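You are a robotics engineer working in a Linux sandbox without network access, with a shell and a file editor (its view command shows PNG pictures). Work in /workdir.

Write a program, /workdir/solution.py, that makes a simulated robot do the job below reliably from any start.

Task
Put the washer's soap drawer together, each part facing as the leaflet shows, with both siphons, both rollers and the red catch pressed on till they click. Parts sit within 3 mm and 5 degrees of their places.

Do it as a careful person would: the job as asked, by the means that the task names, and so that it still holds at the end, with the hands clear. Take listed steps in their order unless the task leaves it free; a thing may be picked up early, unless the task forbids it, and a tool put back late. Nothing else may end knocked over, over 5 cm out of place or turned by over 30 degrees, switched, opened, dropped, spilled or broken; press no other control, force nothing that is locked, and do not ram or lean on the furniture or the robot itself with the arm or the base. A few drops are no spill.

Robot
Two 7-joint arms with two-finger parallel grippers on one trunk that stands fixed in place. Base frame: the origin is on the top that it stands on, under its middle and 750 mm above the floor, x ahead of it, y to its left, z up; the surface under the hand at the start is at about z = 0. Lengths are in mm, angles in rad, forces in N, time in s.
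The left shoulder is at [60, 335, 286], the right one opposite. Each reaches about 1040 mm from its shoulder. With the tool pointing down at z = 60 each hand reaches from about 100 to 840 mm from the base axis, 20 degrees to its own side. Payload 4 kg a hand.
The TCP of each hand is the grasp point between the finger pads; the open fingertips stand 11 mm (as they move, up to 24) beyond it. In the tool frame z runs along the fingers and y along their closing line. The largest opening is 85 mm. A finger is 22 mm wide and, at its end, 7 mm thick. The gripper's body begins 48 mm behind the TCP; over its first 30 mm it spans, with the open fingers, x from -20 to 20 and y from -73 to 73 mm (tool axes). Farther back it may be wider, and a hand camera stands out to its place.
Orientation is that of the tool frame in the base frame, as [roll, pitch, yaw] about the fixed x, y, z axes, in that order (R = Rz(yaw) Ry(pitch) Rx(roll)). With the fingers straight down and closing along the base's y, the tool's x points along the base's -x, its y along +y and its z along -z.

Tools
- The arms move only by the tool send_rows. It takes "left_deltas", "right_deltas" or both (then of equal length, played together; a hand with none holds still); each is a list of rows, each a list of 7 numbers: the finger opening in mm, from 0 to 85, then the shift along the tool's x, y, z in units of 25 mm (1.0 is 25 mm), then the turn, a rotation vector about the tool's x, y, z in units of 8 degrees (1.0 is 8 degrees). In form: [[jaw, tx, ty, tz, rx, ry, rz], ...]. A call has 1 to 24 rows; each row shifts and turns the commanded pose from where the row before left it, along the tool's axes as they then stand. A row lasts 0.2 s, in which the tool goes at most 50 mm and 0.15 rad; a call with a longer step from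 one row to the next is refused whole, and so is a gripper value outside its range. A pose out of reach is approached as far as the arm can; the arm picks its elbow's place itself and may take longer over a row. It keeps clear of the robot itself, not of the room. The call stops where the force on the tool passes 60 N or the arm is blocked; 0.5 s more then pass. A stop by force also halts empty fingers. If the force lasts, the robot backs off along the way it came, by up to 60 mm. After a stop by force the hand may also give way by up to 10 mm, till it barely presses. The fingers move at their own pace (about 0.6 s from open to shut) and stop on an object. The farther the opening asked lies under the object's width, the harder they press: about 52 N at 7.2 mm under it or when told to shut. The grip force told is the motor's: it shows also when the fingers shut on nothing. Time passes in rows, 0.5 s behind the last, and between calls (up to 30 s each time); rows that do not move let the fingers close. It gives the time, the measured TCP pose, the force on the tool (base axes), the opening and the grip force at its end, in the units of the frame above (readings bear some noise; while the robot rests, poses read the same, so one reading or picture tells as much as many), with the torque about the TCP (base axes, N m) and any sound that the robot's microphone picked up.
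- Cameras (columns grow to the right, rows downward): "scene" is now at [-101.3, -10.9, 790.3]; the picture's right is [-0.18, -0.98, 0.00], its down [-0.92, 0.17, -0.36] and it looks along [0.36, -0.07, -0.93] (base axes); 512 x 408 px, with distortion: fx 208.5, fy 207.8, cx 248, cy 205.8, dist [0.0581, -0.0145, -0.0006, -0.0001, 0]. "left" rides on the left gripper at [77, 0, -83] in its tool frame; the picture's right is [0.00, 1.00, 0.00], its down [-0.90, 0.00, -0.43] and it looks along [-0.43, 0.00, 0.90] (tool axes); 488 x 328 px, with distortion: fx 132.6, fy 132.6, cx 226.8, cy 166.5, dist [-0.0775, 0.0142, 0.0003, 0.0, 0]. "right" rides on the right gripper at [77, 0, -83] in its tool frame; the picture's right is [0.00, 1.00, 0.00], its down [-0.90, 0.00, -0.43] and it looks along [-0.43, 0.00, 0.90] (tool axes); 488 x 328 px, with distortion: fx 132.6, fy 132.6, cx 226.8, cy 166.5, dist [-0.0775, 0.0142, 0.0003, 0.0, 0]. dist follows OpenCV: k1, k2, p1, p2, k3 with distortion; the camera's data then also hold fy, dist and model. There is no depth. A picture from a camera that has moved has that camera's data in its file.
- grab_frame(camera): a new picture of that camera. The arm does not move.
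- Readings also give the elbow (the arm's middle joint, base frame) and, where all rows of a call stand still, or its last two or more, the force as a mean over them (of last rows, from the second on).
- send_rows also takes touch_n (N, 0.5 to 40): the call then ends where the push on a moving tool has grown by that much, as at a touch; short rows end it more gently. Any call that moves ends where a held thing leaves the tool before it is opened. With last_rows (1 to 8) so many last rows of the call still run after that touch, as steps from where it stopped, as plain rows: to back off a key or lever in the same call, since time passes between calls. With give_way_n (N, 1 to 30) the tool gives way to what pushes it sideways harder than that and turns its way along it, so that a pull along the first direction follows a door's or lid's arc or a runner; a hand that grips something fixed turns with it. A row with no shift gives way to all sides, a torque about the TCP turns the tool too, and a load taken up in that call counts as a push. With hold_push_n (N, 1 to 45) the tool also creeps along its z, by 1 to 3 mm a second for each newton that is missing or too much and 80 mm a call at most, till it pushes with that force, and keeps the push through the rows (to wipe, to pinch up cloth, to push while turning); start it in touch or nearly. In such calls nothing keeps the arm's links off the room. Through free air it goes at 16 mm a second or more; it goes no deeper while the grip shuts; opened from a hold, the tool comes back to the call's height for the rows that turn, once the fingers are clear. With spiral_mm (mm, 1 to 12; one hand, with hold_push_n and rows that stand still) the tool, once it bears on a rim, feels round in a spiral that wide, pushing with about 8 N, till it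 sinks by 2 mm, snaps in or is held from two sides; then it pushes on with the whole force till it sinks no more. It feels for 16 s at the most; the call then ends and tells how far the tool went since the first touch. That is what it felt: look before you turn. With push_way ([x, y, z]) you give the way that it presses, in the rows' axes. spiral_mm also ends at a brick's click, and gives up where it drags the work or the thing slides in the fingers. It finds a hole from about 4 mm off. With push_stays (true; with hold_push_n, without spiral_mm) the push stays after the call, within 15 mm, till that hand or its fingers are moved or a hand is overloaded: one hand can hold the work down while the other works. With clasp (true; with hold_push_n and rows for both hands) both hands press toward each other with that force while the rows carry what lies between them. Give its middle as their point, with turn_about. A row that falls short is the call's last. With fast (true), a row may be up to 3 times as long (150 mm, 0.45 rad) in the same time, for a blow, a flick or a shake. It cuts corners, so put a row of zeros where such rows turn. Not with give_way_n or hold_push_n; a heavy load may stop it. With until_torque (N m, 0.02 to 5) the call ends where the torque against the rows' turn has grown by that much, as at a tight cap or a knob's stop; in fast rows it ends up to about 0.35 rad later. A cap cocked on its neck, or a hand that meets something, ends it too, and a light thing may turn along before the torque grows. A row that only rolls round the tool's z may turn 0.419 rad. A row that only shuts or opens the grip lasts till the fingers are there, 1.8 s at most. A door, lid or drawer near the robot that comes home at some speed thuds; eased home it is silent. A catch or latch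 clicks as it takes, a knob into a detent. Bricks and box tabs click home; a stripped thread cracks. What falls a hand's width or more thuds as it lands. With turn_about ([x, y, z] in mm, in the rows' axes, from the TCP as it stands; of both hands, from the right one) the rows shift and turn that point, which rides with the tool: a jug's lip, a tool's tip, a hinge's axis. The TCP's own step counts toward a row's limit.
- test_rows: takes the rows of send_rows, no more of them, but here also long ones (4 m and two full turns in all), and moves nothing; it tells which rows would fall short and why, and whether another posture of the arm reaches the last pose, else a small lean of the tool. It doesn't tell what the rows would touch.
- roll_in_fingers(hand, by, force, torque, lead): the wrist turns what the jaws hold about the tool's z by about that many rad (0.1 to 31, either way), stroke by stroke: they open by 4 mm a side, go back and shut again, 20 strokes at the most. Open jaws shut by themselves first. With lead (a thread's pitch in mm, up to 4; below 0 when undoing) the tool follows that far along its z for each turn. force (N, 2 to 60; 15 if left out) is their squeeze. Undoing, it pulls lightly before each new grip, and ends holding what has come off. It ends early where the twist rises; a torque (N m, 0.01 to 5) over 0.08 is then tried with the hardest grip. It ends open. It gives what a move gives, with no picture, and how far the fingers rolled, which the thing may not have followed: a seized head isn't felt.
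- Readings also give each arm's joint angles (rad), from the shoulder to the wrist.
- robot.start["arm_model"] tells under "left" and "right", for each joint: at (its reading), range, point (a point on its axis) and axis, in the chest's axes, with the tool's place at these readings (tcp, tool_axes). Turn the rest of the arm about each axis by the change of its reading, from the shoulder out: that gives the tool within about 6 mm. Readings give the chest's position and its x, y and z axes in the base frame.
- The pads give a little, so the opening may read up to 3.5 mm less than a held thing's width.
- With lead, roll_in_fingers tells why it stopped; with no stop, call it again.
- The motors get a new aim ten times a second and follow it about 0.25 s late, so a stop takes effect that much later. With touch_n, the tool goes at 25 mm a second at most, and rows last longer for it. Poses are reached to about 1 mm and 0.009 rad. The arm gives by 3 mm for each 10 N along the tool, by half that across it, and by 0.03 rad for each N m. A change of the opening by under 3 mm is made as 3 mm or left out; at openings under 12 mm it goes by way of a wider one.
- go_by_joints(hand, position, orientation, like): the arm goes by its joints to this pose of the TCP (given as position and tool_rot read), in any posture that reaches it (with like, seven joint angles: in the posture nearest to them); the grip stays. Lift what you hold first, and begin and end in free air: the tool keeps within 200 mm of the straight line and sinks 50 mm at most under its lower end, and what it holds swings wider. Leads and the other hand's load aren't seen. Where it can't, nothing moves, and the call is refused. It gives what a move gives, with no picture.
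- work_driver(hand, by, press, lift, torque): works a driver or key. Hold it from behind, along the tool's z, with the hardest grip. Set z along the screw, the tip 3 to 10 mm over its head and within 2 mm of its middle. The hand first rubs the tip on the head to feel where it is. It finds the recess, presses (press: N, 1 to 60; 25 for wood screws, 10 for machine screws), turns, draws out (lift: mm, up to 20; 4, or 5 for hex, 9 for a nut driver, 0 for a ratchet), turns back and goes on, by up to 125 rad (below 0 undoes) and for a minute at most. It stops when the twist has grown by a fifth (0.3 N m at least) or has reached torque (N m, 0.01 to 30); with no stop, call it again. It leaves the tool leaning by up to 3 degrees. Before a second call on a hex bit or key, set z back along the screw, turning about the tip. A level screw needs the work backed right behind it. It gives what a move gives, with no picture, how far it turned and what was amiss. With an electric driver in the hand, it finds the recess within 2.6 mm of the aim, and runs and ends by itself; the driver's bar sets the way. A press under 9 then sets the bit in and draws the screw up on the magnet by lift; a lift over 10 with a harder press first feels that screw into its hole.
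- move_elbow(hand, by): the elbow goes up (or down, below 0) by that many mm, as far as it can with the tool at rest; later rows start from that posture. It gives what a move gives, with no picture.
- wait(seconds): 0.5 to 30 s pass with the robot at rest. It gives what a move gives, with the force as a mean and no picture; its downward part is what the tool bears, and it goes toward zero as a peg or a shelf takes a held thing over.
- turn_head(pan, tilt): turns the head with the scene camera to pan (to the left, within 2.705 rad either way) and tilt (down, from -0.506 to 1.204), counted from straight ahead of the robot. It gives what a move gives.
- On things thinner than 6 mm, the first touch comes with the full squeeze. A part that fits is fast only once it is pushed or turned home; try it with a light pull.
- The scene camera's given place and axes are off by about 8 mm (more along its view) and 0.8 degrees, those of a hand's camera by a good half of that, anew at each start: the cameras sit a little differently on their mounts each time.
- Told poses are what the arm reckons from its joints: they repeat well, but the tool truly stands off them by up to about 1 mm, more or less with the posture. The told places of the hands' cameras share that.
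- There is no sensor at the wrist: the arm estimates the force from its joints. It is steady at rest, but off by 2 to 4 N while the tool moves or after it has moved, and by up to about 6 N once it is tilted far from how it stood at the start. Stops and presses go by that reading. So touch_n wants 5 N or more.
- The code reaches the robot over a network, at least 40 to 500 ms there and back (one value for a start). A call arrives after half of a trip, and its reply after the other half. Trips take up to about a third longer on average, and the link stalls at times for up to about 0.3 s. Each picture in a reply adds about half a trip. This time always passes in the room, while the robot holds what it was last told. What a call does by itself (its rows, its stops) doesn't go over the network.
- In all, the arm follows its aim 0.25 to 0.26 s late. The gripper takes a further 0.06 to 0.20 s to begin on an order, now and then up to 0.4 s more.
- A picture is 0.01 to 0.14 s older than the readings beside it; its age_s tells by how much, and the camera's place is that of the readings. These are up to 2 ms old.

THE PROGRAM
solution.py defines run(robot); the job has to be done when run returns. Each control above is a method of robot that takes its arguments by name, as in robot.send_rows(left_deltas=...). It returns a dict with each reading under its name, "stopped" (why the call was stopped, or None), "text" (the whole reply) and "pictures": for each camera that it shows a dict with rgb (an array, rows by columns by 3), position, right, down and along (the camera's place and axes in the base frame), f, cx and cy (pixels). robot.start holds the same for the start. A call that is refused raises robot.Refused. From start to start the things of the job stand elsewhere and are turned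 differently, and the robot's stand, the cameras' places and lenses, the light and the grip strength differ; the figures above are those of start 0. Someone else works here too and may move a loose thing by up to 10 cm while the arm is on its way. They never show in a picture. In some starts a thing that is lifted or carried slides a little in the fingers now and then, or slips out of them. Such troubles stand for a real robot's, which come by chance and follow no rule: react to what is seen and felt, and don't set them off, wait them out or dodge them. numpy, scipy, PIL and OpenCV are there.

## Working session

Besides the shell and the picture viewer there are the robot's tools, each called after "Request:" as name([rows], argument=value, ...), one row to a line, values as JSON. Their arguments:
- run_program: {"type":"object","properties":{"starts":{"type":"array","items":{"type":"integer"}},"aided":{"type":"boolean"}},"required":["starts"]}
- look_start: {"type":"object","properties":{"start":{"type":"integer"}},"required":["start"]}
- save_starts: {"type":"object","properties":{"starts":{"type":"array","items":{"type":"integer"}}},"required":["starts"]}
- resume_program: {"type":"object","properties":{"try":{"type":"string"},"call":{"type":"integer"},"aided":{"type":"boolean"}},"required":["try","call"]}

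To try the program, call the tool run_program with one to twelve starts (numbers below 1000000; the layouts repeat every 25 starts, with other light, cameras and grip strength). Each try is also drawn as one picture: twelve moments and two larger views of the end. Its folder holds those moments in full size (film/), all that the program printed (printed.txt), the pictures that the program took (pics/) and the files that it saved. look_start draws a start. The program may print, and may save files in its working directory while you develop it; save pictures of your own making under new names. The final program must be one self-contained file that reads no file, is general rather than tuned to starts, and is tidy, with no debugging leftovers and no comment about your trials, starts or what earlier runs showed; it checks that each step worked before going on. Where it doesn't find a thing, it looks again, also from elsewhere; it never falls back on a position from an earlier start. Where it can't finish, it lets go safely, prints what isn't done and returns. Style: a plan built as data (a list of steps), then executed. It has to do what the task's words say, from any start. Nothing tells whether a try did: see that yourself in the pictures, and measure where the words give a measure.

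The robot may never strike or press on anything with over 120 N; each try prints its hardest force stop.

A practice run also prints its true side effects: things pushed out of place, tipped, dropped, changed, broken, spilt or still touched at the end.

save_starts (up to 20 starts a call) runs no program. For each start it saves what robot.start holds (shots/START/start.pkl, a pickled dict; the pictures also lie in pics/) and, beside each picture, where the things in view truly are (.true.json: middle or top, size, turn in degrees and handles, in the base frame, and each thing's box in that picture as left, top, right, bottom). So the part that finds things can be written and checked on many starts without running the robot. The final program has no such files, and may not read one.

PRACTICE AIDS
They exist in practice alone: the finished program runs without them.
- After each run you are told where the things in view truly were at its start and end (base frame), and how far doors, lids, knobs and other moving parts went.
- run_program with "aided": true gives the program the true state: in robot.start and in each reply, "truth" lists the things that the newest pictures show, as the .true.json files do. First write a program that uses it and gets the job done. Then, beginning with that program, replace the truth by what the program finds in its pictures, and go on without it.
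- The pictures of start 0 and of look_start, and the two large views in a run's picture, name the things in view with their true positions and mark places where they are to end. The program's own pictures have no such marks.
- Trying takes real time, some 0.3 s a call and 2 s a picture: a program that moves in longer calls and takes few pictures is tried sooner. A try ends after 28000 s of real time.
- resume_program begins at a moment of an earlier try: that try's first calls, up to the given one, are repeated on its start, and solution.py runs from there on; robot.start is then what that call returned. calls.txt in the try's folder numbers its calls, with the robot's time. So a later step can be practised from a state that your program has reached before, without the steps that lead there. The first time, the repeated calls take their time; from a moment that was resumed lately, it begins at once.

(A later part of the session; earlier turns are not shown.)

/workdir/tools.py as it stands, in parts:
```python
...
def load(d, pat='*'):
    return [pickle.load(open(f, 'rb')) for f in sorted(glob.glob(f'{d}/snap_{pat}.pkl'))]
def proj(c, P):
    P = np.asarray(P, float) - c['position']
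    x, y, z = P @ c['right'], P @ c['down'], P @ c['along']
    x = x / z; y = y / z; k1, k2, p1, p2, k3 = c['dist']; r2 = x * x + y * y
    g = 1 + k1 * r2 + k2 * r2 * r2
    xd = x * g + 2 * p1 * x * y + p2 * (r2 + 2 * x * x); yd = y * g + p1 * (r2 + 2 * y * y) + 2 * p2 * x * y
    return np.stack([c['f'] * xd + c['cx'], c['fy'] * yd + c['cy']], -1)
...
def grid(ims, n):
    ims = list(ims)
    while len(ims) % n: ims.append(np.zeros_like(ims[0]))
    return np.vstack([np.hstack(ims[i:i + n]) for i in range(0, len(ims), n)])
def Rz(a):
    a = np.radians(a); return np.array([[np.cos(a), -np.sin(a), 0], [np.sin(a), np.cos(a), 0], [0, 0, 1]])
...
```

View /workdir/v/a.png

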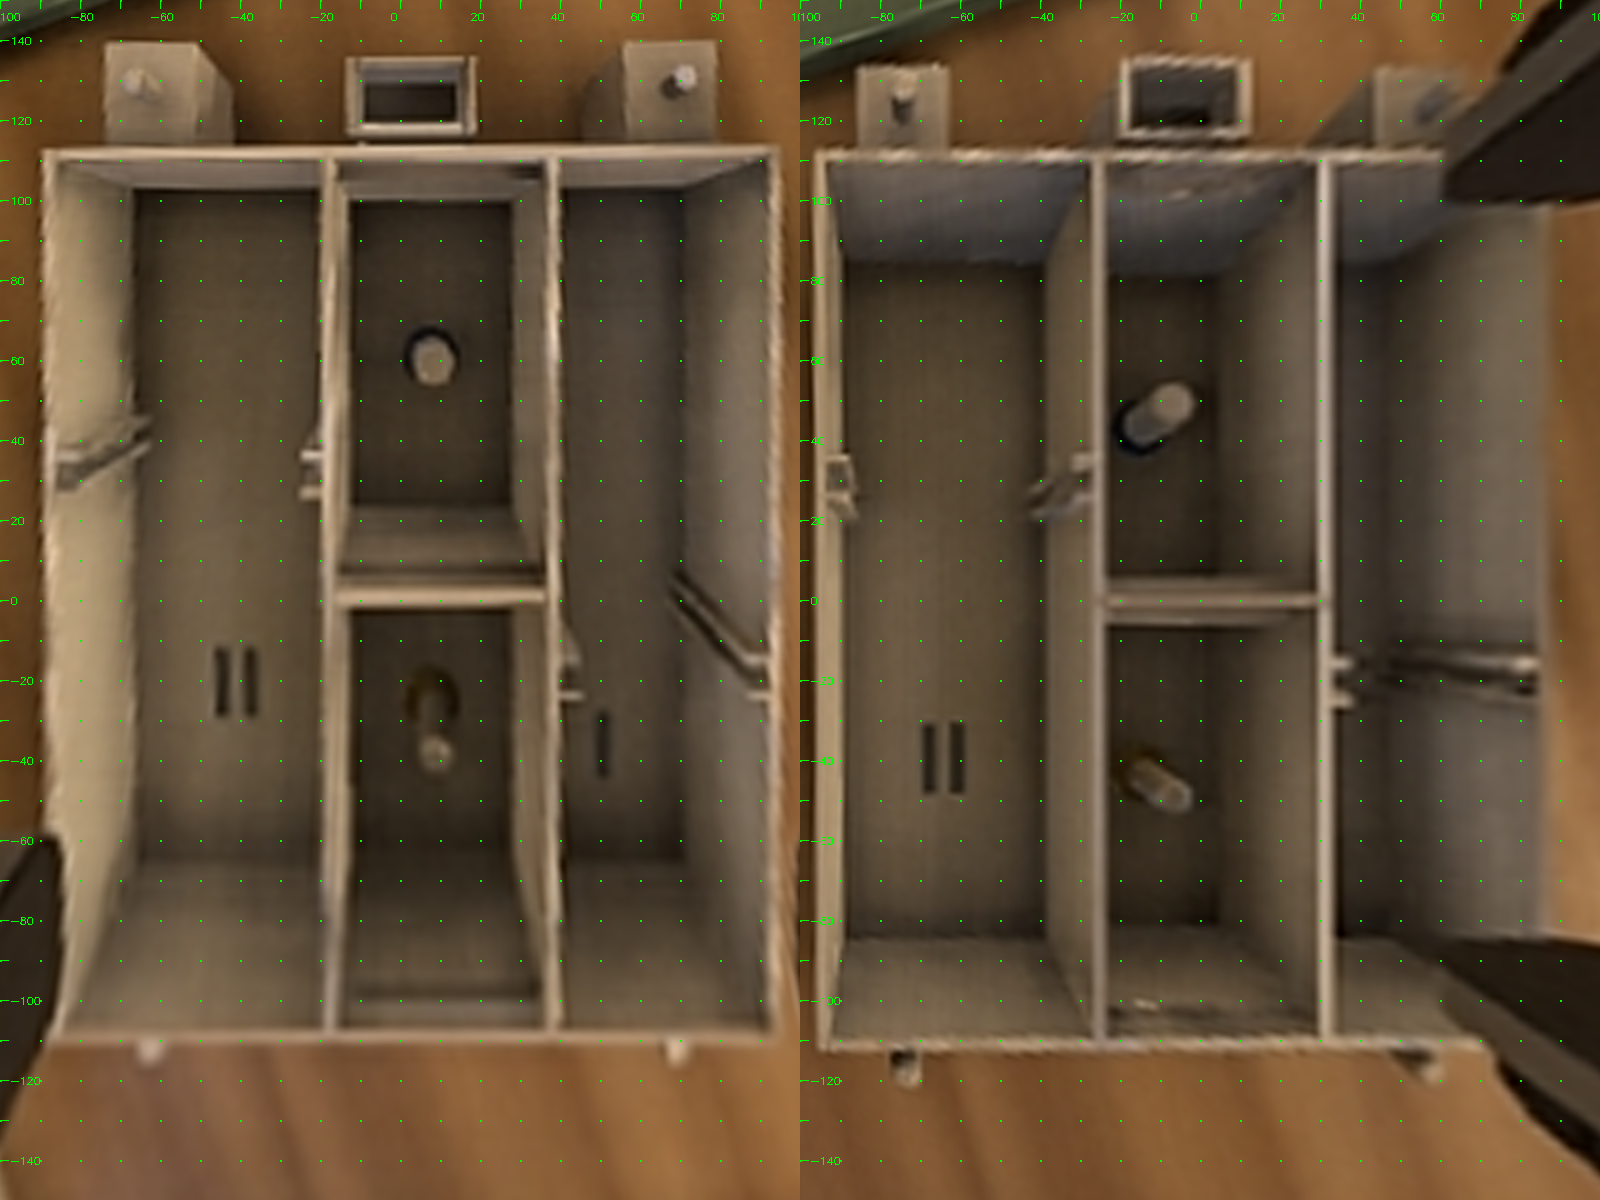

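```bash
cd /workdir; cat > meas.py <<'E'
"""dev: parametric edge fitting to measure shapes"""
import numpy as np, cv2
from scipy.spatial.transform import Rotation as Rot
from tools import *
def rv(v): return Rot.from_rotvec(v).as_matrix()
def B(x0,x1,y0,y1,z0,z1,tag=''): return ('b',np.array([x0,y0,z0,x1,y1,z1],float),tag)
def C(x,y,r,z0,z1,tag=''): return ('c',np.array([x,y,r,z0,z1,0],float),tag)
def inside(S,P):
    o=np.zeros(len(P),bool)
    for k,a,t in S:
        if 'h' in t: continue
        if k=='b': o|=((P>a[:3])&(P<a[3:])).all(1)
        else: o|=(np.hypot(P[:,0]-a[0],P[:,1]-a[1])<a[2])&(P[:,2]>a[3])&(P[:,2]<a[4])
    return o
def hidden(S,P,E):
    D=E-P; D=D/np.linalg.norm(D,axis=1)[:,None]; D[np.abs(D)<1e-9]=1e-9; o=np.zeros(len(P),bool)
    for k,a,t in S:
        if 'h' in t: continue
        if k=='b':
            t0=(a[:3]+.05-P)/D; t1=(a[3:]-.05-P)/D
            lo=np.minimum(t0,t1).max(1); hi=np.maximum(t0,t1).min(1)
        else:
            q=P[:,:2]-a[:2]; A=(D[:,:2]**2).sum(1); b=(q*D[:,:2]).sum(1); c=(q*q).sum(1)-(a[2]-.1)**2
            d=b*b-A*c; s=np.sqrt(np.maximum(d,0)); t0=(a[3]+.05-P[:,2])/D[:,2]; t1=(a[4]-.05-P[:,2])/D[:,2]
            lo=np.maximum((-b-s)/A,np.minimum(t0,t1)); hi=np.where(d>0,np.minimum((-b+s)/A,np.maximum(t0,t1)),-1)
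        o|=(hi>lo)&(hi>0)
    return o
def samples(S,E,step):
    """rows: solid, linear map (3x6), tangent, outward"""
    I=[];M=[];T=[];O=[];W=[]
    for i,(k,a,tag) in enumerate(S):
        if 'x' in tag: continue
        if k=='b':
            for ax in range(3):
                L=a[3+ax]-a[ax]
                if L<2.2: continue
                n=max(1,int(L/step)); u,v=[j for j in range(3) if j!=ax]
                for fu in(0,1):
                    for fv in (0,1):
                        if 't' in tag and not(ax<2 and fv==1): continue
                        for j in range(n):
                            f=np.zeros(3); f[ax]=(j+.5)/n; f[u]=fu; f[v]=fv
                            I.append(i);M.append(np.hstack([np.diag(1-f),np.diag(f)]));T.append(np.eye(3)[ax])
                            O.append([np.eye(3)[u]*(2*fu-1),np.eye(3)[v]*(2*fv-1)]); W.append(('r' in tag)*(ax<2 and fv==1))
        else:
            n=max(10,int(6.28*a[2]/step*1.5))
            for z in(0,1):
                if ('t' in tag or 'h' in tag) and z==0: continue
                for th in np.arange(n)*2*np.pi/n:
                    c,s=np.cos(th),np.sin(th)
                    I.append(i);M.append([[1,0,c,0,0,0],[0,1,s,0,0,0],[0,0,0,1-z,z,0]]);T.append([-s,c,0]);O.append([[c,s,0],[0,0,2*z-1]]);W.append(0)
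            d=E[:2]-a[:2]; D=np.hypot(*d)
            if D>a[2]*1.2 and 'h' not in tag:
                n=max(1,int((a[4]-a[3])/step))
                for sg in(1,-1):
                    th=np.arctan2(d[1],d[0])+sg*np.arccos(a[2]/D); c,s=np.cos(th),np.sin(th)
                    for z in (np.arange(n)+.5)/n:
                        I.append(i);M.append([[1,0,c,0,0,0],[0,1,s,0,0,0],[0,0,0,1-z,z,0]]);T.append([0,0,1]);O.append([[c,s,0],[c,s,0]]);W.append(0)
    I,M,T,O,W=np.array(I),np.array(M,float),np.array(T,float),np.array(O,float),np.array(W)
    P=pts(S,I,M); e=.2
    hole=np.array(['h' in S[i][2] for i in I])
    ok=hole|~(inside(S,P+e*(O[:,0]+O[:,1]))|((inside(S,P+e*(O[:,0]-O[:,1]))|inside(S,P+e*(O[:,1]-O[:,0])))&((O[:,0]*O[:,1]).sum(1)<.5)))
    ok&=~hidden(S,P,E)
    return I[ok],M[ok],T[ok],O[ok],W[ok]
def pts(S,I,M): return np.einsum('nij,nj->ni',M,np.array([s[1] for s in S])[I])
def camof(v,he,d=None):
    R=np.stack([v['right'],v['down'],v['along']],1); U,_,V=np.linalg.svd(R); R=U@V
    p=v['position']+R@he[:3]; R=R@rv(np.radians(he[3:6]))
    if d is not None: p=p+d[:3]; R=rv(np.radians(d[3:]))@R
    c=dict(v); c.update(position=p,right=R[:,0],down=R[:,1],along=R[:,2])
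    if len(he)>6: c['f']=v['f']+he[6]; c['fy']=v['fy']+he[6]; c['cx']=v['cx']+he[7]; c['cy']=v['cy']+he[8]; c['dist']=v['dist']+np.array([he[9],he[10],0,0,0])*.01
    return c
def gripmask(S):
    m=np.max([cv2.GaussianBlur(s['rgb'].max(2),(0,0),1) for s in S],0)<95
    m[:170]=0
    return cv2.dilate(m.astype(np.uint8),np.ones((9,9),np.uint8))>0
def measure(v,p,n,pol,K):
    if 'log' not in v: v['log']=np.sqrt(v['rgb'].astype(np.float32)+5)
    s=np.arange(-K-1,K+1.01,.25); t=np.stack([-n[:,1],n[:,0]],1); pr=0
    for o in(-1,0,1):
        q=(p[:,None]+s[None,:,None]*n[:,None]+o*t[:,None]).astype(np.float32)
        pr=pr+cv2.remap(v['log'],q[...,0],q[...,1],cv2.INTER_CUBIC,borderMode=cv2.BORDER_REPLICATE)/3
    g=pr[:,4:]-pr[:,:-4]; s=s[2:-2]; m=np.linalg.norm(g,axis=2); lum=g.sum(2)
    pk=(m[:,1:-1]>=m[:,:-2])&(m[:,1:-1]>m[:,2:])&(lum[:,1:-1]*pol[:,None]>=0)
    sc=pk*np.minimum(m[:,1:-1],2)*np.exp(-.5*(s[1:-1]/(K*.6))**2); j=sc.argmax(1)+1; r=np.arange(len(p))
    a,b,c=m[r,j-1],m[r,j],m[r,j+1]; off=s[j]+.25*.5*(a-c)/np.minimum(a-2*b+c,-1e-6)
    return off,np.where(sc.max(1)>0,b,0)
def fit(V,build,par,free,Ks=(6,4,3,2,2,1.5,1.5),he=None,hefree=True,perview=.3,step=5,mask=None,thr=.35):
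    """par has pose X,Y,Z,A(yaw),RX,RY and shape"""
    he=np.zeros(6) if he is None else he.copy(); D=np.zeros((len(V),6)); free=list(free); par=dict(par); nh=len(he); par0=dict(par)
    def pose(q): return np.array([q['X'],q['Y'],q['Z']]),Rz(q['A'])@rv(np.radians([q.get('RX',0),q.get('RY',0),0]))
    for K in Ks:
        n0=len(free)+nh; N=n0+6*len(V); H=np.zeros((N,N)); g=np.zeros(N); S=build(par); o,R=pose(par); res=[]
        alt=[]
        for k in free:
            q=dict(par); q[k]+=.01; alt.append((build(q),*pose(q)))
        for iv,v in enumerate(V):
            c=camof(v,he,D[iv]); E=R.T@(c['position']-o); I,M,T,O,W=samples(S,E,step)
            P=pts(S,I,M)@R.T+o; z=(P-c['position'])@c['along']; ok=z>.42*np.linalg.norm(P-c['position'],axis=1)
            p=proj(c,P); ok&=(p[:,0]>6)&(p[:,0]<482)&(p[:,1]>6)&(p[:,1]<322)
            if mask is not None: ok[ok]&=~mask[p[ok,1].astype(int),p[ok,0].astype(int)]
            if ok.sum()<5: continue
            I,M,T,O,W,P,p=I[ok],M[ok],T[ok],O[ok],W[ok],P[ok],p[ok]
            t=proj(c,P+.1*T@R.T)-p; t/=np.linalg.norm(t,axis=1)[:,None]+1e-12; n=np.stack([t[:,1],-t[:,0]],1)
            pol=-np.sign(((proj(c,P+.1*O[:,0]@R.T)-p)*n).sum(1))*W
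            off,mag=measure(v,p,n,pol,K); w=np.clip(mag/thr-1,0,1)/(1+(off/(K*.3))**2)
            J=np.zeros((len(p),n0+6))
            for j,(S2,o2,R2) in enumerate(alt): J[:,j]=((proj(c,pts(S2,I,M)@R2.T+o2)-p)*n).sum(1)/.01
            for j in range(nh): J[:,len(free)+j]=((proj(camof(v,he+.01*np.eye(nh)[j],D[iv]),P)-p)*n).sum(1)/.01
            for j in range(6): J[:,n0+j]=((proj(camof(v,he,D[iv]+.01*np.eye(6)[j]),P)-p)*n).sum(1)/.01
            idx=np.r_[np.arange(n0),n0+6*iv+np.arange(6)]
            H[np.ix_(idx,idx)]+=(J*w[:,None]).T@J; g[idx]+=J.T@(w*off); res.append(off[w>.05]); v['dbg']=(p,n,off,w)
        pw=np.r_[np.full(len(free),1/9),np.full(nh,1/25 if hefree else 1e8),np.tile([1/perview**2]*3+[1/(perview/6)**2]*3,len(V))]
        cur=np.r_[[par[k]-par0[k] for k in free],he*hefree,D.ravel()]
        H+=np.diag(pw); d=np.linalg.solve(H,g-pw*cur)
        for j,k in enumerate(free): par[k]+=d[j]
        he+=d[len(free):n0]; D+=d[n0:].reshape(-1,6); res=np.concatenate(res)
    sd=np.sqrt(np.diag(np.linalg.inv(H)))
    print('n',len(res),'mad',np.median(abs(res)).round(3),'he',he.round(2),'viewdev',D.std(0).round(2))
    print(' '.join(f'{k}={par[k]:.2f}'+('?' if sd[j]>.4 else '') for j,k in enumerate(free)))
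    return par,he,D
def show(v,box=None,z=3):
    im=cv2.resize(v['rgb'][:,:,::-1],None,fx=z,fy=z,interpolation=cv2.INTER_CUBIC)
    im=(255*(im/255.)**.7).astype(np.uint8)
    if 'dbg' not in v: return im[:240*z]
    p,n,off,w=v['dbg']
    for a,b,o,ww in zip(p,n,off,w):
        cv2.circle(im,tuple(np.round(((a+.5)*z-.5)*16).astype(int)),14,(0,255,0) if ww>.3 else (0,0,255),-1,cv2.LINE_AA,4)
    if box:
        c=((p.min(0)+p.max(0))/2*z).astype(int); x=np.clip(c[0]-box//2,0,im.shape[1]-box); y=np.clip(c[1]-box//2,0,im.shape[0]-box); return im[y:y+box,x:x+box]
    return im[:240*z]
E
cat > m_body.py <<'E'
from meas import *
V=load('runs/007_start1'); mask=gripmask(V)
def build(q):
    g=lambda *k:[q[i] for i in k]
    H=q['H']; S=[B(q['xl'],q['xr'],q['yf'],q['yb'],0,q['floor'])]
    S+=[B(q['xl'],q['xl']+q['t'],q['yf'],q['yb'],0,H,'r'),B(q['xr']-q['t'],q['xr'],q['yf'],q['yb'],0,H,'r'),
        B(q['xl'],q['xr'],q['yf'],q['yf']+q['t'],0,H,'r'),B(q['xl'],q['xr'],q['yb']-q['t'],q['yb'],0,H,'r')]
    for d in ('d1','d2'): S.append(B(q[d]-q['t']/2,q[d]+q['t']/2,q['yf'],q['yb'],0,H,'r'))
    S.append(B(q['d1'],q['d2'],q['dc']-q['tc']/2,q['dc']+q['tc']/2,0,q['Hc'],'r'))
    if not q.get('full'): return S
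    for x in('r1','r2'):
        S+=[B(q[x]-q['rw'],q[x]+q['rw'],q['yb'],q['rb'],0,q['rh']),C(q[x+'x'],q['ry'],q['rr'],q['rh'],q['rt'])]
    S+=[B(q['k0'],q['k1'],q['k2'],q['k3'],0,q['kf'],'x'),B(q['k0'],q['k0']+q['kt'],q['k2'],q['k3'],0,q['kh'],'r'),B(q['k1']-q['kt'],q['k1'],q['k2'],q['k3'],0,q['kh'],'r'),
        B(q['k0'],q['k1'],q['k2'],q['k2']+q['kt'],0,q['kh'],'r'),B(q['k0'],q['k1'],q['k3']-q['kt'],q['k3'],0,q['kh'],'r')]
    for s in('s1','s2'): S.append(C(q[s+'x'],q[s+'y'],q['sr'],q['floor'],q['sh']))
    for x in('p1','p2'):
        S+=[B(q[x]-q['fw'],q[x]+q['fw'],q['fy'],q['yf'],0,q['fh']),C(q[x+'x'],q['py'],q['pr'],q['fh'],q['ph'])]
    t=q['t']
    for y,xa,xb in((q['g1'],q['xl']+t,q['d1']-t/2),(q['g2'],q['d2']+t/2,q['xr']-t)):
        for sg in(-1,1):
            a,b=sorted([y+sg*q['gi'],y+sg*q['go']])
            S+=[B(xa,xa+q['gl'],a,b,q['floor'],q['gh'],'r'),B(xb-q['gl'],xb,a,b,q['floor'],q['gh'],'r')]
    return S
par=dict(X=308,Y=-125,Z=0,A=164,xl=-90,xr=90,yf=-110,yb=110,t=3,H=60,floor=3,d1=-20.5,d2=35,dc=0,tc=3,Hc=60)
if __name__=='__main__':
    sub=[V[i] for i in (0,7,17,24)]
    par,he,D=fit(sub,build,par,['X','Y','A'],Ks=(8,8,6,6,4,3,2),he=np.array([0,0,0,0,0,0.]),mask=mask,step=8)
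    par,he,D=fit(V,build,par,['X','Y','A'],Ks=(6,4,3,2),he=he,mask=mask,step=8)
    par,he,D=fit(V,build,par,['X','Y','Z','A','yb','t','H','d1','d2','dc','tc','Hc','xr'],Ks=(3,2,2),he=he,mask=mask,step=8)
    pickle.dump((par,he,D),open('body0.pkl','wb'))
    cv2.imwrite('v/a.png',grid([show(V[i],z=2) for i in (0,5,11,15,22,25)],2))
E
time python3 m_body.py
```

```text
n 1135 mad 0.15 he [-1.34  1.38  5.89 -0.52 -0.52  0.8 ] viewdev [0.09 0.05 0.1  0.01 0.01 0.  ]
X=308.98 Y=-122.26 A=163.22?
n 7962 mad 0.228 he [-2.97  1.72  6.01 -0.37 -0.   -0.24] viewdev [0.14 0.09 0.18 0.01 0.02 0.01]
X=308.94 Y=-122.19 A=164.39
n 7978 mad 0.176 he [-3.03  1.59  6.27 -0.38  0.01 -0.28] viewdev [0.13 0.08 0.16 0.01 0.01 0.01]
X=308.72 Y=-122.14 Z=0.30 A=164.43 yb=109.92 t=2.88 H=59.50 d1=-20.62 d2=34.29 dc=0.02 tc=2.91 Hc=59.47 xr=89.81
real	0m5.008s
user	0m5.195s
sys	0m0.168s
```

View /workdir/v/a.png

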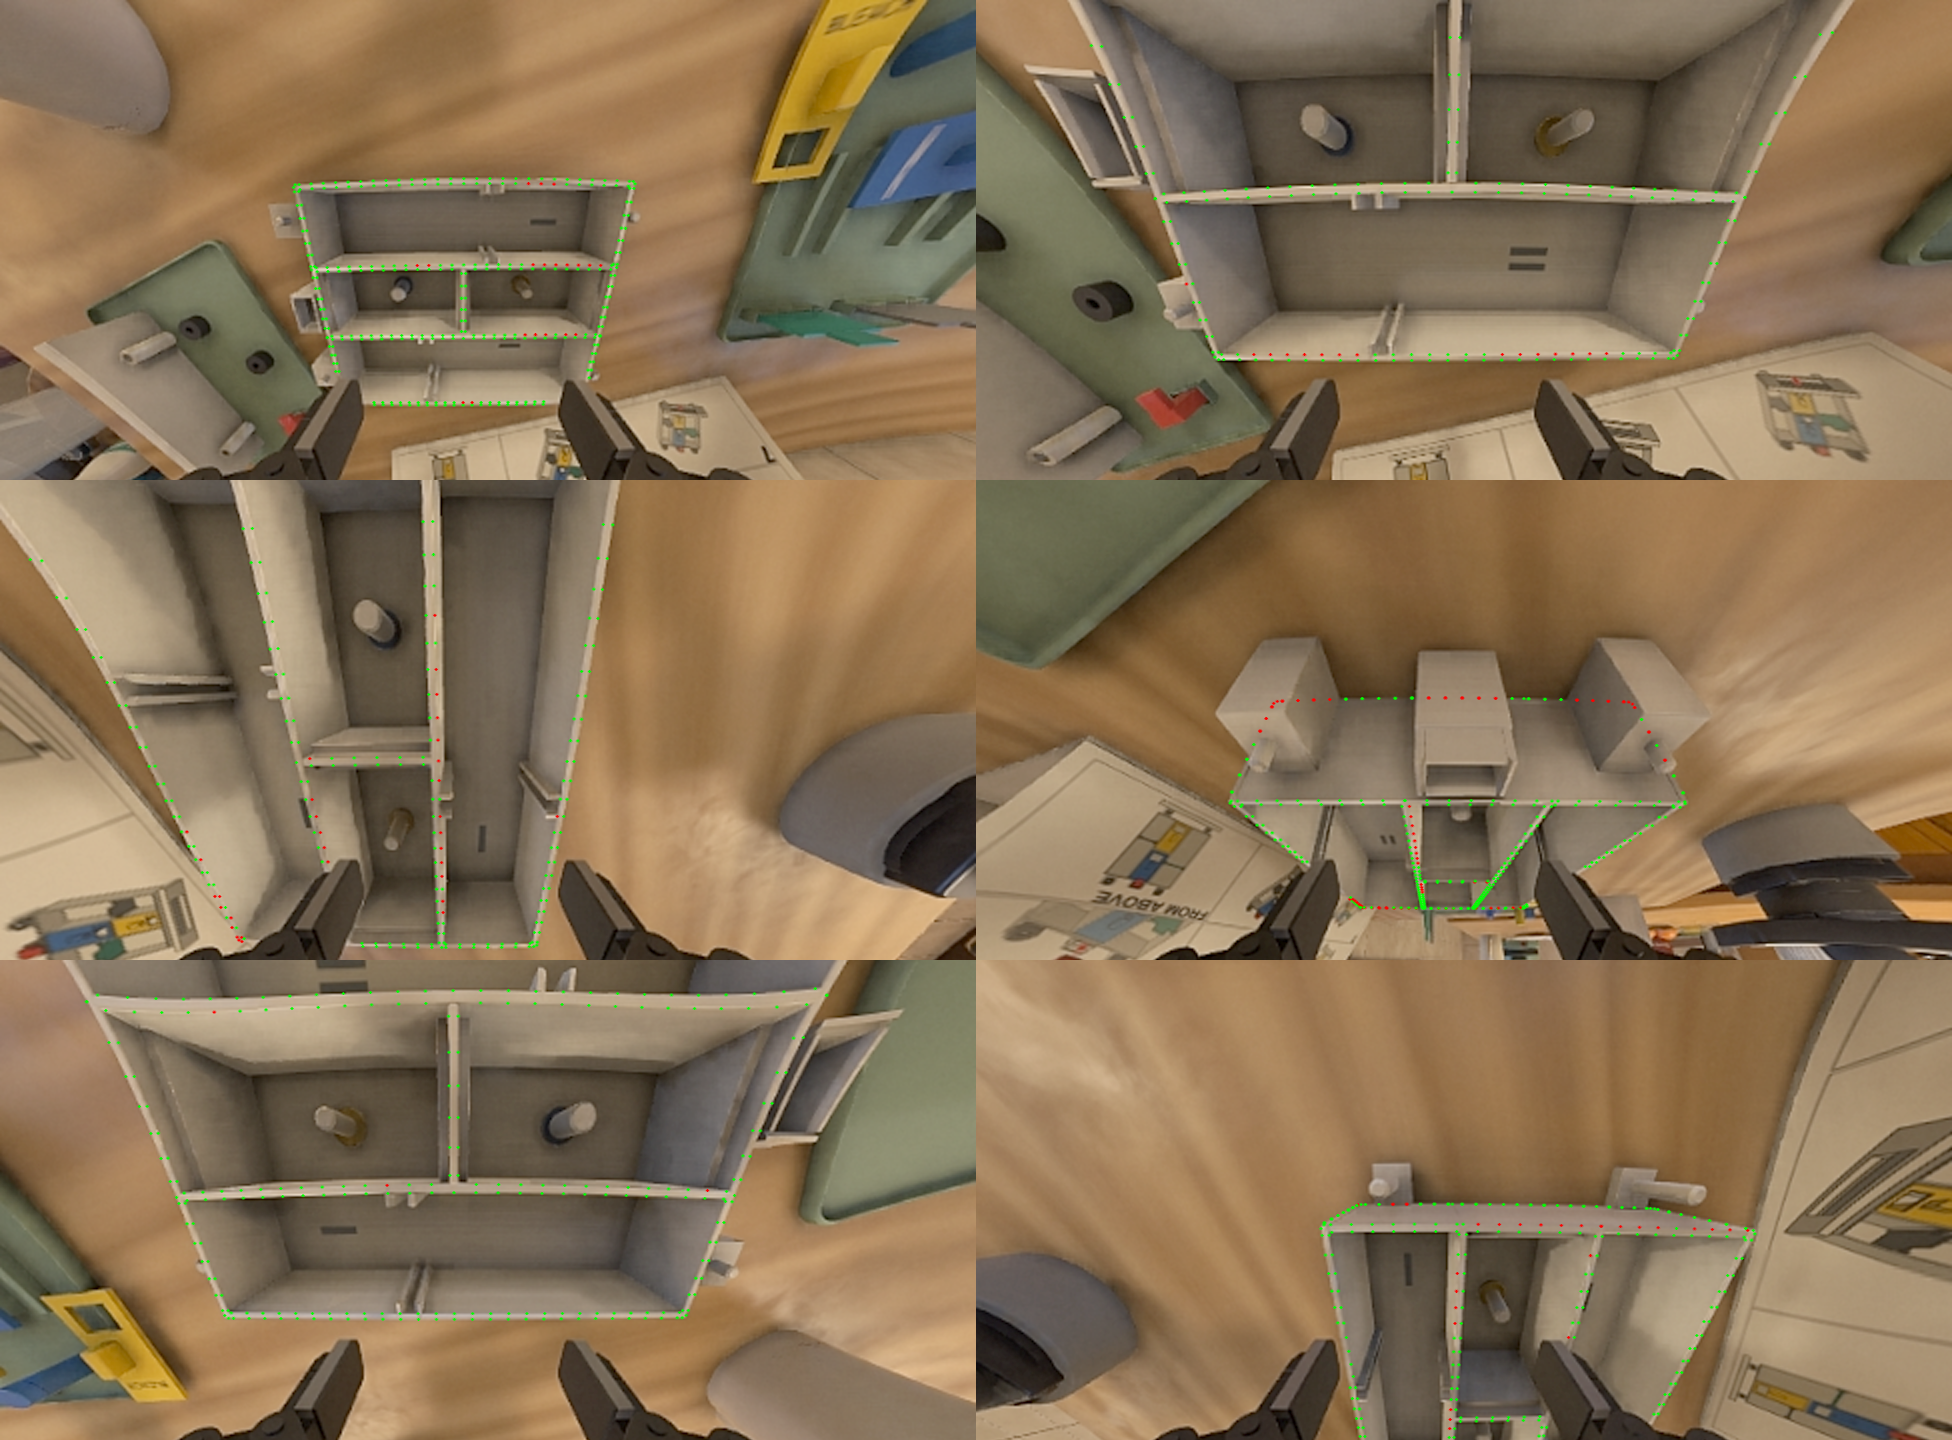

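```bash
cd /workdir; cat >> meas.py <<'E'
def ray(c,u):
    K=np.array([[c['f'],0,c['cx']],[0,c['fy'],c['cy']],[0,0,1]])
    x=cv2.undistortPointsIter(np.array([[u]],float),K,np.array(c['dist'],float),None,None,(3,50,1e-9))[0,0]
    d=x[0]*c['right']+x[1]*c['down']+c['along']; return d/np.linalg.norm(d)
def tri(obs):
    A=np.zeros((3,3)); b=np.zeros(3)
    for c,u in obs:
        d=ray(c,u); M=np.eye(3)-np.outer(d,d); A+=M; b+=M@c['position']
    return np.linalg.solve(A,b)
E
cat > m_body2.py <<'E'
from m_body import *
par,he,D=pickle.load(open('body0.pkl','rb')); Cs=[camof(v,he,d) for v,d in zip(V,D)]
o=np.array([par['X'],par['Y'],0]); R=Rz(par['A'])
def t(n,*a): print(n,(R.T@(tri([(Cs[i],u) for i,u in a])-o)).round(1))
t('pinL',(15,(142.3,140.8)),(8,(200,118)),(14,(215,117)))
t('pinR',(15,(345.8,142.3)),(8,(364,120)),(16,(226,143)))
t('blockL corner',(15,(120,117)),(8,(187,102)))
t('s1',(11,(185,67)),(22,(292,78)),(5,(169,57)))
t('s2',(11,(197,180)),(22,(162,78)),(5,(303,59)))
t('pegA',(25,(201,113)),(24,(177,58)),(13,(255,160)))
t('pegB',(25,(360,116)),(24,(285,58)),(13,(118,159)))
t('sock',(15,(223,157)),(8,(265,139)))
t('sock',(15,(267,143)),(8,(307,113)))
E
python3 m_body2.py
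```

```text
pinL [-67.3 127.2  56. ]
pinR [ 68.1 127.6  56.2]
blockL corner [-79.  139.4  46.1]
s1 [ 7.9 53.8 36.9]
s2 [  7.2 -54.1  34.1]
pegA [  67.5 -123.    48.3]
pegB [ -69.5 -123.1   46.2]
sock [-14.5 110.4  57.3]
sock [ 13.1 131.6  61.8]
```

```bash
cd /workdir; cat > m_body3.py <<'E'
from m_body import *
par,he,D=pickle.load(open('body0.pkl','rb'))
par.update(xr=90,yb=110,Z=0,H=60,Hc=60,full=1,r1=-68,r2=68,r1x=-68,r2x=68,rw=12,rb=139.5,rh=46,ry=127.5,rr=3.5,rt=56,k0=-16,k1=16,k2=113,k3=133,kf=45,kt=2,kh=60,s1x=7,s2x=7,s1y=54,s2y=-54,sr=5,sh=36,
 p1=-68,p2=68,p1x=-68,p2x=68,fw=9,fy=-133,fh=8,py=-123,pr=4,ph=47,g1=30,g2=-20,gi=3,go=5,gl=6,gh=58)
fr=[k for k in par if k not in('full','xl','yf','Z','kf','floor','H')]
par,he,D=fit(V,build,par,fr,Ks=(5,4,4,3,3,2,2,1.5),he=he,mask=mask,step=4)
pickle.dump((par,he,D),open('body1.pkl','wb'))
crop=lambda i,x,y,z=4:show(V[i],z=z)[y*z:(y+100)*z,x*z:(x+130)*z]
cv2.imwrite('v/a.png',grid([crop(15,110,70),crop(14,260,40),crop(22,340,10),crop(25,180,80),crop(11,30,60),crop(11,170,100),crop(8,250,80),crop(22,170,30),crop(32,180,70)],3))
E
time python3 m_body3.py
```

```text
n 25874 mad 0.197 he [-3.03  1.67  6.   -0.4   0.01 -0.27] viewdev [0.16 0.08 0.17 0.02 0.01 0.02]
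X=308.84 Y=-122.14 A=164.43 xr=89.98 yb=109.98 t=2.86 d1=-20.54 d2=34.43 dc=0.05 tc=2.90 Hc=60.00 r1=-68.07 r2=68.08 r1x=-68.01 r2x=68.01 rw=11.93 rb=139.92 rh=45.95 ry=127.09 rr=2.95 rt=57.29 k0=-15.78 k1=15.75 k2=113.06 k3=132.65 kt=2.09 kh=60.03 s1x=6.54 s2x=6.91 s1y=54.91 s2y=-54.31 sr=5.00 sh=35.33 p1=-68.19 p2=68.21 p1x=-68.20 p2x=67.91 fw=10.04 fy=-131.95 fh=9.58 py=-122.16 pr=4.00 ph=48.72 g1=30.01 g2=-19.99 gi=2.38 go=5.48 gl=5.02 gh=60.11
real	0m18.544s
user	0m36.025s
sys	0m0.260s
```

View /workdir/v/a.png

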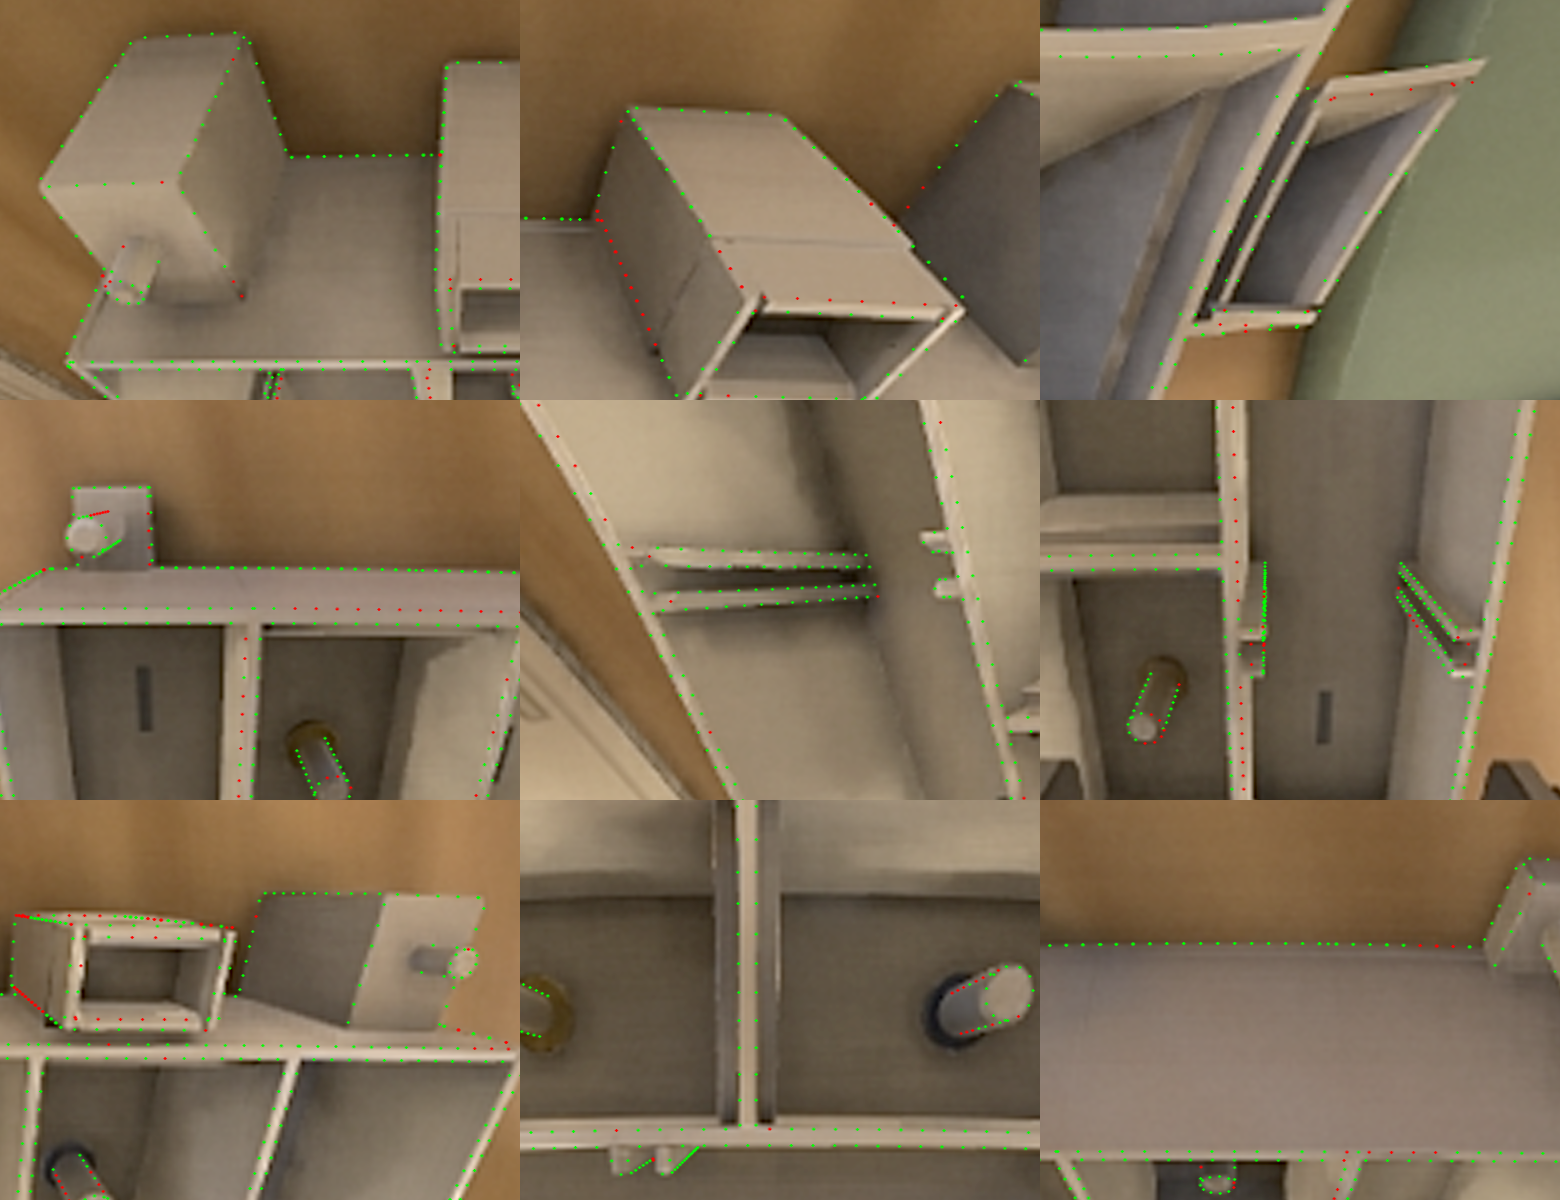

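```bash
cd /workdir; cat > m_parts.py <<'E'
from meas import *
import m_body
par,he,D=pickle.load(open('body1.pkl','rb'))
V=m_body.V; mask=m_body.mask
def b2(q):
    S=m_body.build(dict(par,full=0))
    S=[(k,a,t if t else 'x') for k,a,t in S]
    S+=[C(q['ax'],q['ay'],q['ar'],3,q['ah']),C(q['bx'],q['by'],q['br'],3,q['bh'])]
    S+=[B(-19,33,-q['l1'],q['l1'],q['lz']-3,q['lz'],'t'),B(-19,33,q['l2'],108,q['lz']-3,q['lz'],'t'),B(-19,33,-108,-q['l2'],q['lz']-3,q['lz'],'t')]
    return S
q=dict(X=par['X'],Y=par['Y'],Z=0,A=par['A'],ax=7,ay=54.5,ar=6,ah=35,bx=7,by=-54.5,br=4.5,bh=35,l1=6,l2=103,lz=53)
fit(V,b2,q,list(q)[4:],Ks=(4,3,2,2,1.5),he=he,hefree=False,mask=mask,step=4)
V=load('runs/008_start1'); out=[]
def best(V,P,n,z=3,box=260):
    Q=sorted([v for v in V if 'dbg' in v and len(v['dbg'][0])>20],key=lambda v:-np.ptp(v['dbg'][0],axis=0).prod())
    r=[show(v,box,z) for v in Q[:n]]
    for v in V: v.pop('dbg',0)
    return r
def cover(q):
    w,l,t=q['w'],q['l'],q['t']
    return [B(-w,w,-l,q['w0'],0,t),B(-w,w,q['w1'],l,0,t),B(-w,-q['ww'],-l,l,0,t),B(q['ww'],w,-l,l,0,t),B(-q['kw'],q['kw'],q['k0'],q['k1'],t,q['kh'])]
for X,Y,Z,A in((307,274,12,171),(234,170,11,80)):
  for sg in (0,180):
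    q=dict(X=X,Y=Y,Z=Z,A=A+sg,RX=0,RY=0,w=25.5,l=52,t=3,w0=-44,w1=-20,ww=15,kw=6,k0=-12,k1=12,kh=20)
    q,_,_=fit(V,cover,q,list(q),Ks=(5,4,3,3,2,2,1.5),he=he,hefree=False,mask=mask,step=3)
    r=best(V,0,3,z=3,box=390)
    if sg==0: out+=r[:2]
def gate(q): return [B(-q['w'],q['w'],-q['t'],q['t'],12,q['h']),B(-q['tw'],q['tw'],-q['t'],q['t'],q['h'],q['H'])]
for X,Y,w in((417,190,32),(433,280,25)):
    q=dict(X=X,Y=Y,Z=4,A=-100,w=w,t=2,h=55,tw=12,H=75)
    q,_,_=fit(V,gate,q,[k for k in q if k!='Z'],Ks=(5,4,3,3,2,2,1.5),he=he,hefree=False,mask=mask,step=3); out+=best(V,0,2,z=3,box=390)
for X,Y in((232,225),(248,313)):
    q=dict(X=X,Y=Y,Z=4,A=0,r=9.5,h=40)
    q,_,_=fit(V,lambda q:[C(0,0,q['r'],0,q['h'])],q,['X','Y','r','h'],Ks=(4,3,2,2,1.5),he=he,hefree=False,mask=mask,step=3); out+=best(V,0,2,z=6,box=390)
cv2.imwrite('v/a.png',grid(out,4))
E
time python3 m_parts.py
```

```text
n 17497 mad 0.175 he [-3.03  1.67  6.   -0.4   0.01 -0.27] viewdev [0.15 0.08 0.18 0.01 0.01 0.02]
ax=6.86 ay=54.28 ar=5.89 ah=34.98 bx=6.85 by=-54.27 br=4.64 bh=35.02 l1=5.49 l2=103.08 lz=52.52
n 11892 mad 0.149 he [-3.03  1.67  6.   -0.4   0.01 -0.27] viewdev [0.2  0.13 0.11 0.01 0.02 0.01]
X=306.50 Y=273.80 Z=15.86 A=171.44 RX=0.00 RY=-0.01 w=25.41 l=52.14 t=-0.00 w0=-43.30 w1=-20.25 ww=15.82 kw=5.61 k0=-12.62 k1=12.54 kh=15.66
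n 10813 mad 0.15 he [-3.03  1.67  6.   -0.4   0.01 -0.27] viewdev [0.24 0.15 0.12 0.01 0.02 0.01]
X=306.54 Y=273.81 Z=15.81 A=351.46 RX=-0.03 RY=-0.05 w=25.42 l=52.16 t=0.00 w0=-35.70 w1=-14.81 ww=14.87 kw=5.64 k0=-12.56 k1=12.62 kh=15.67
n 8335 mad 0.18 he [-3.03  1.67  6.   -0.4   0.01 -0.27] viewdev [0.14 0.14 0.09 0.01 0.01 0.01]
X=233.83 Y=169.12 Z=13.53 A=80.28 RX=-0.07 RY=0.33 w=25.43 l=52.14 t=1.39 w0=-42.73 w1=-20.34 ww=15.77 kw=5.66 k0=-12.59 k1=12.61 kh=17.21
n 7814 mad 0.165 he [-3.03  1.67  6.   -0.4   0.01 -0.27] viewdev [0.17 0.16 0.09 0.01 0.02 0.01]
X=233.82 Y=169.18 Z=14.52 A=260.35 RX=0.07 RY=-0.36 w=25.42 l=52.18 t=0.43 w0=-36.73 w1=-15.03 ww=14.34 kw=5.63 k0=-12.69 k1=12.65 kh=16.33
n 2715 mad 0.274 he [-3.03  1.67  6.   -0.4   0.01 -0.27] viewdev [0.12 0.09 0.09 0.01 0.02 0.01]
X=416.55 Y=189.07 A=-100.12 w=31.74 t=1.84 h=54.52 tw=12.58 H=74.63
n 2471 mad 0.225 he [-3.03  1.67  6.   -0.4   0.01 -0.27] viewdev [0.11 0.09 0.07 0.01 0.01 0.01]
X=432.75 Y=279.75 A=-100.12 w=24.78 t=1.78 h=54.67 tw=12.76 H=74.69
n 1921 mad 0.237 he [-3.03  1.67  6.   -0.4   0.01 -0.27] viewdev [0.09 0.11 0.04 0.01 0.01 0.01]
X=231.48 Y=224.11 r=9.31 h=39.71
n 1907 mad 0.195 he [-3.03  1.67  6.   -0.4   0.01 -0.27] viewdev [0.09 0.08 0.05 0.01 0.01 0.01]
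X=247.20 Y=312.94 r=9.27 h=39.97
real	0m20.054s
user	0m20.589s
sys	0m0.588s
```

View /workdir/v/a.png

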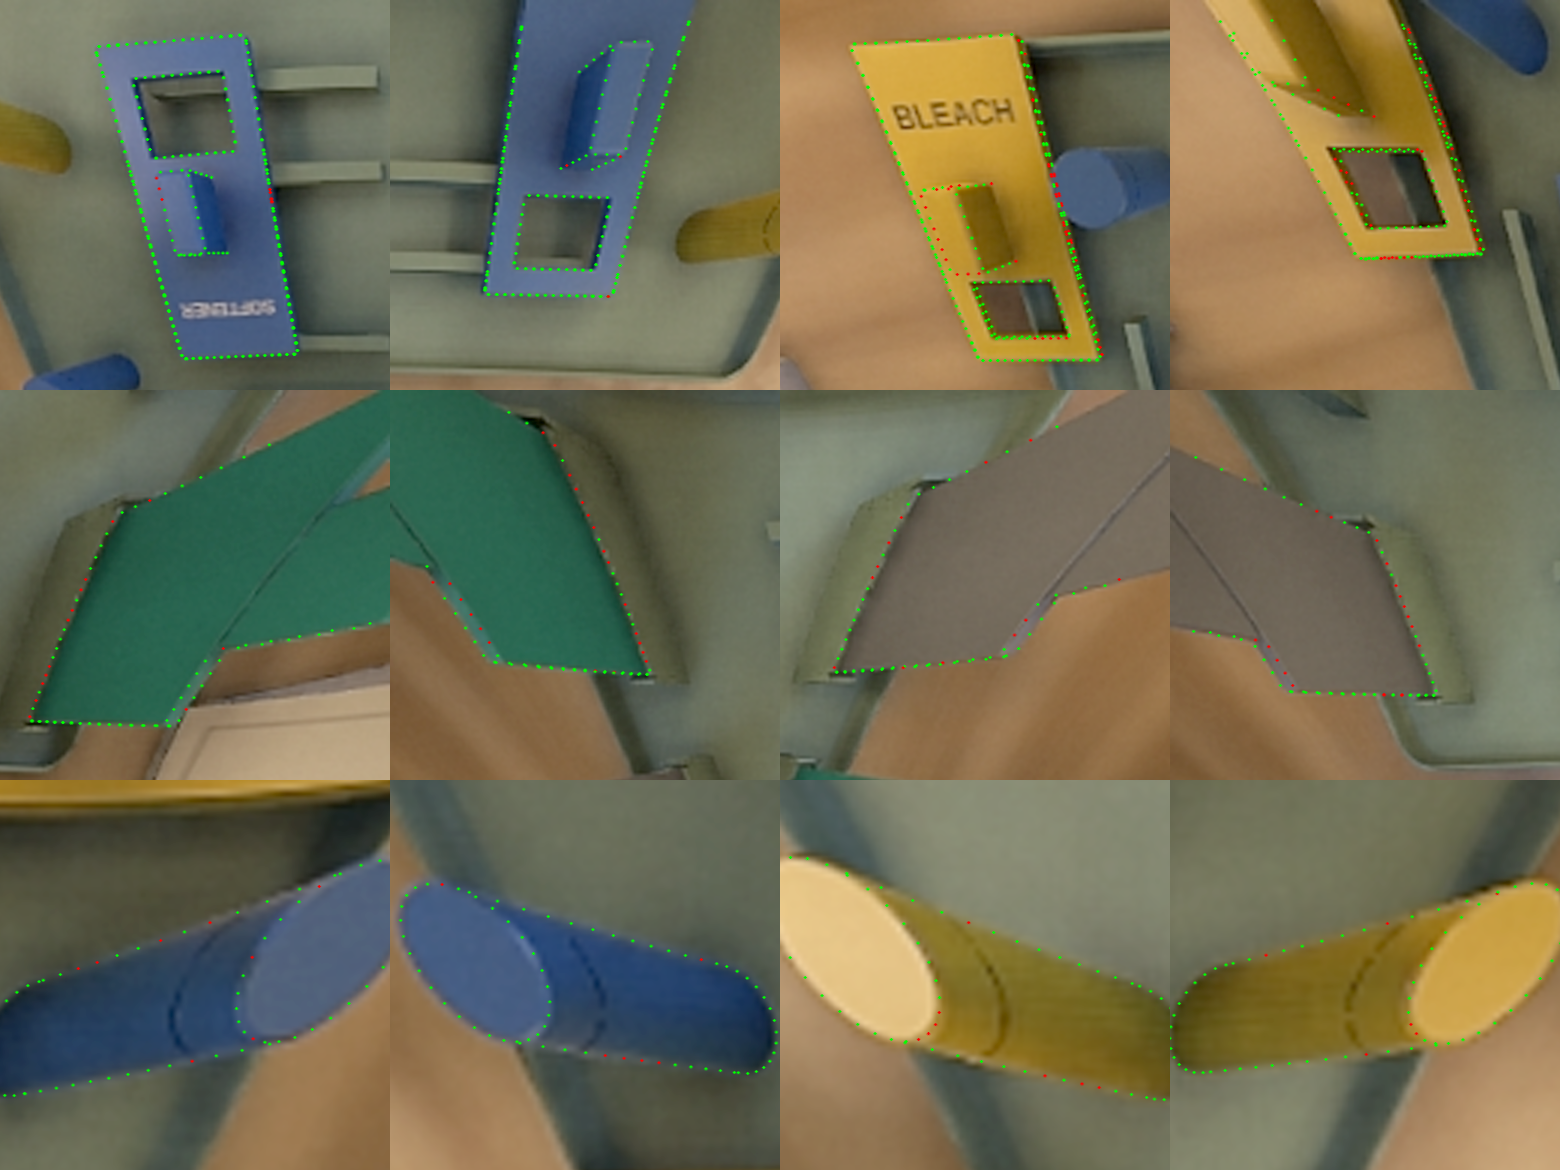

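```bash
cd /workdir; cat > m_trim.py <<'E'
from meas import *
import m_body
V=load('runs/008_start24'); mask=gripmask(V)
par,_,_=pickle.load(open('body1.pkl','rb')); par.update(X=275-4*.945,Y=-139+4*.326,A=-109)
def panel(q):
    return [B(-q['w'],q['w'],q['y0'],q['y1'],0,q['h'])]+[C(s*q['tx'],q['ty'],q['tr'],q['t0'],q['t1']) for s in(-1,1)]+[C(s*q['tx'],q['ty'],q['hr'],q['t0'],q['t1'],'h') for s in(-1,1)]
par,he,D=fit(V[:11],m_body.build,dict(par,full=0),['X','Y','A'],Ks=(8,8,6,6,4,3,2),mask=mask,step=8)
par,he,D=fit(V[:11],m_body.build,dict(par,full=1),['X','Y','A'],Ks=(3,2,2),he=he,mask=mask,step=8)
pickle.dump(he,open('he24.pkl','wb'))
Cs=[camof(v,he) for v in V]
o=np.array([324,-443,4]); R=Rz(8)
def t(n,*a): print(n,(R.T@(tri([(Cs[i],u) for i,u in a])-o)).round(1))
t('tube',(4,(95,23)),(10,(224,143)),(14,(168,120)))
t('tube2',(6,(124,110)),(10,(352,147)),(14,(335,123)))
t('corner',(14,(113,157)),(10,(183,169)))
t('corner',(14,(126,171)),(10,(188,183)))
out=[]
for i in (3,4,5,6,8,9,10,11,16,23,36,38):
    p=proj(Cs[i],[383,-343,22]).astype(int); x,y=np.clip(p[0]-35,0,418),np.clip(p[1]-35,0,258)
    im=cv2.resize(V[i]['rgb'][y:y+70,x:x+70,::-1],None,fx=4,fy=4,interpolation=cv2.INTER_CUBIC); im=(255*(im/255.)**.7).astype(np.uint8)
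    cv2.putText(im,f'{i} {x} {y}',(5,20),0,.6,(255,255,255),1); out.append(im); print(i,(Rz(-82).T@(Cs[i]['position']-[383,-343,4])).round())
cv2.imwrite('v/a.png',grid(out,6))
E
time python3 m_trim.py
```

```text
n 1620 mad 0.171 he [ 3.8   1.13  3.1  -0.39  0.34 -0.21] viewdev [0.13 0.07 0.07 0.01 0.01 0.01]
X=271.67? Y=-137.45 A=-109.07
n 2429 mad 0.184 he [ 3.72  1.2   3.28 -0.35  0.35 -0.18] viewdev [0.13 0.07 0.07 0.01 0.01 0.01]
X=271.81? Y=-137.49 A=-109.09
tube [-66.3  13.2  50.7]
tube2 [69.5 11.7 48.5]
corner [-101.6   -1.5   75.8]
corner [-98.4 -14.9  77.6]
3 [121. -87. 177.]
4 [-18. -85. 176.]
5 [120.  -6. 177.]
6 [-17.  -6. 177.]
8 [ -43. -123.  192.]
9 [-50.   3. 177.]
10 [  41. -138.  176.]
11 [ 40.   3. 176.]
16 [-22. -20. 133.]
23 [ 48. -80. 212.]
36 [-74.   4. 177.]
38 [ -3. -82. 109.]
real	0m2.820s
user	0m2.955s
sys	0m0.068s
```

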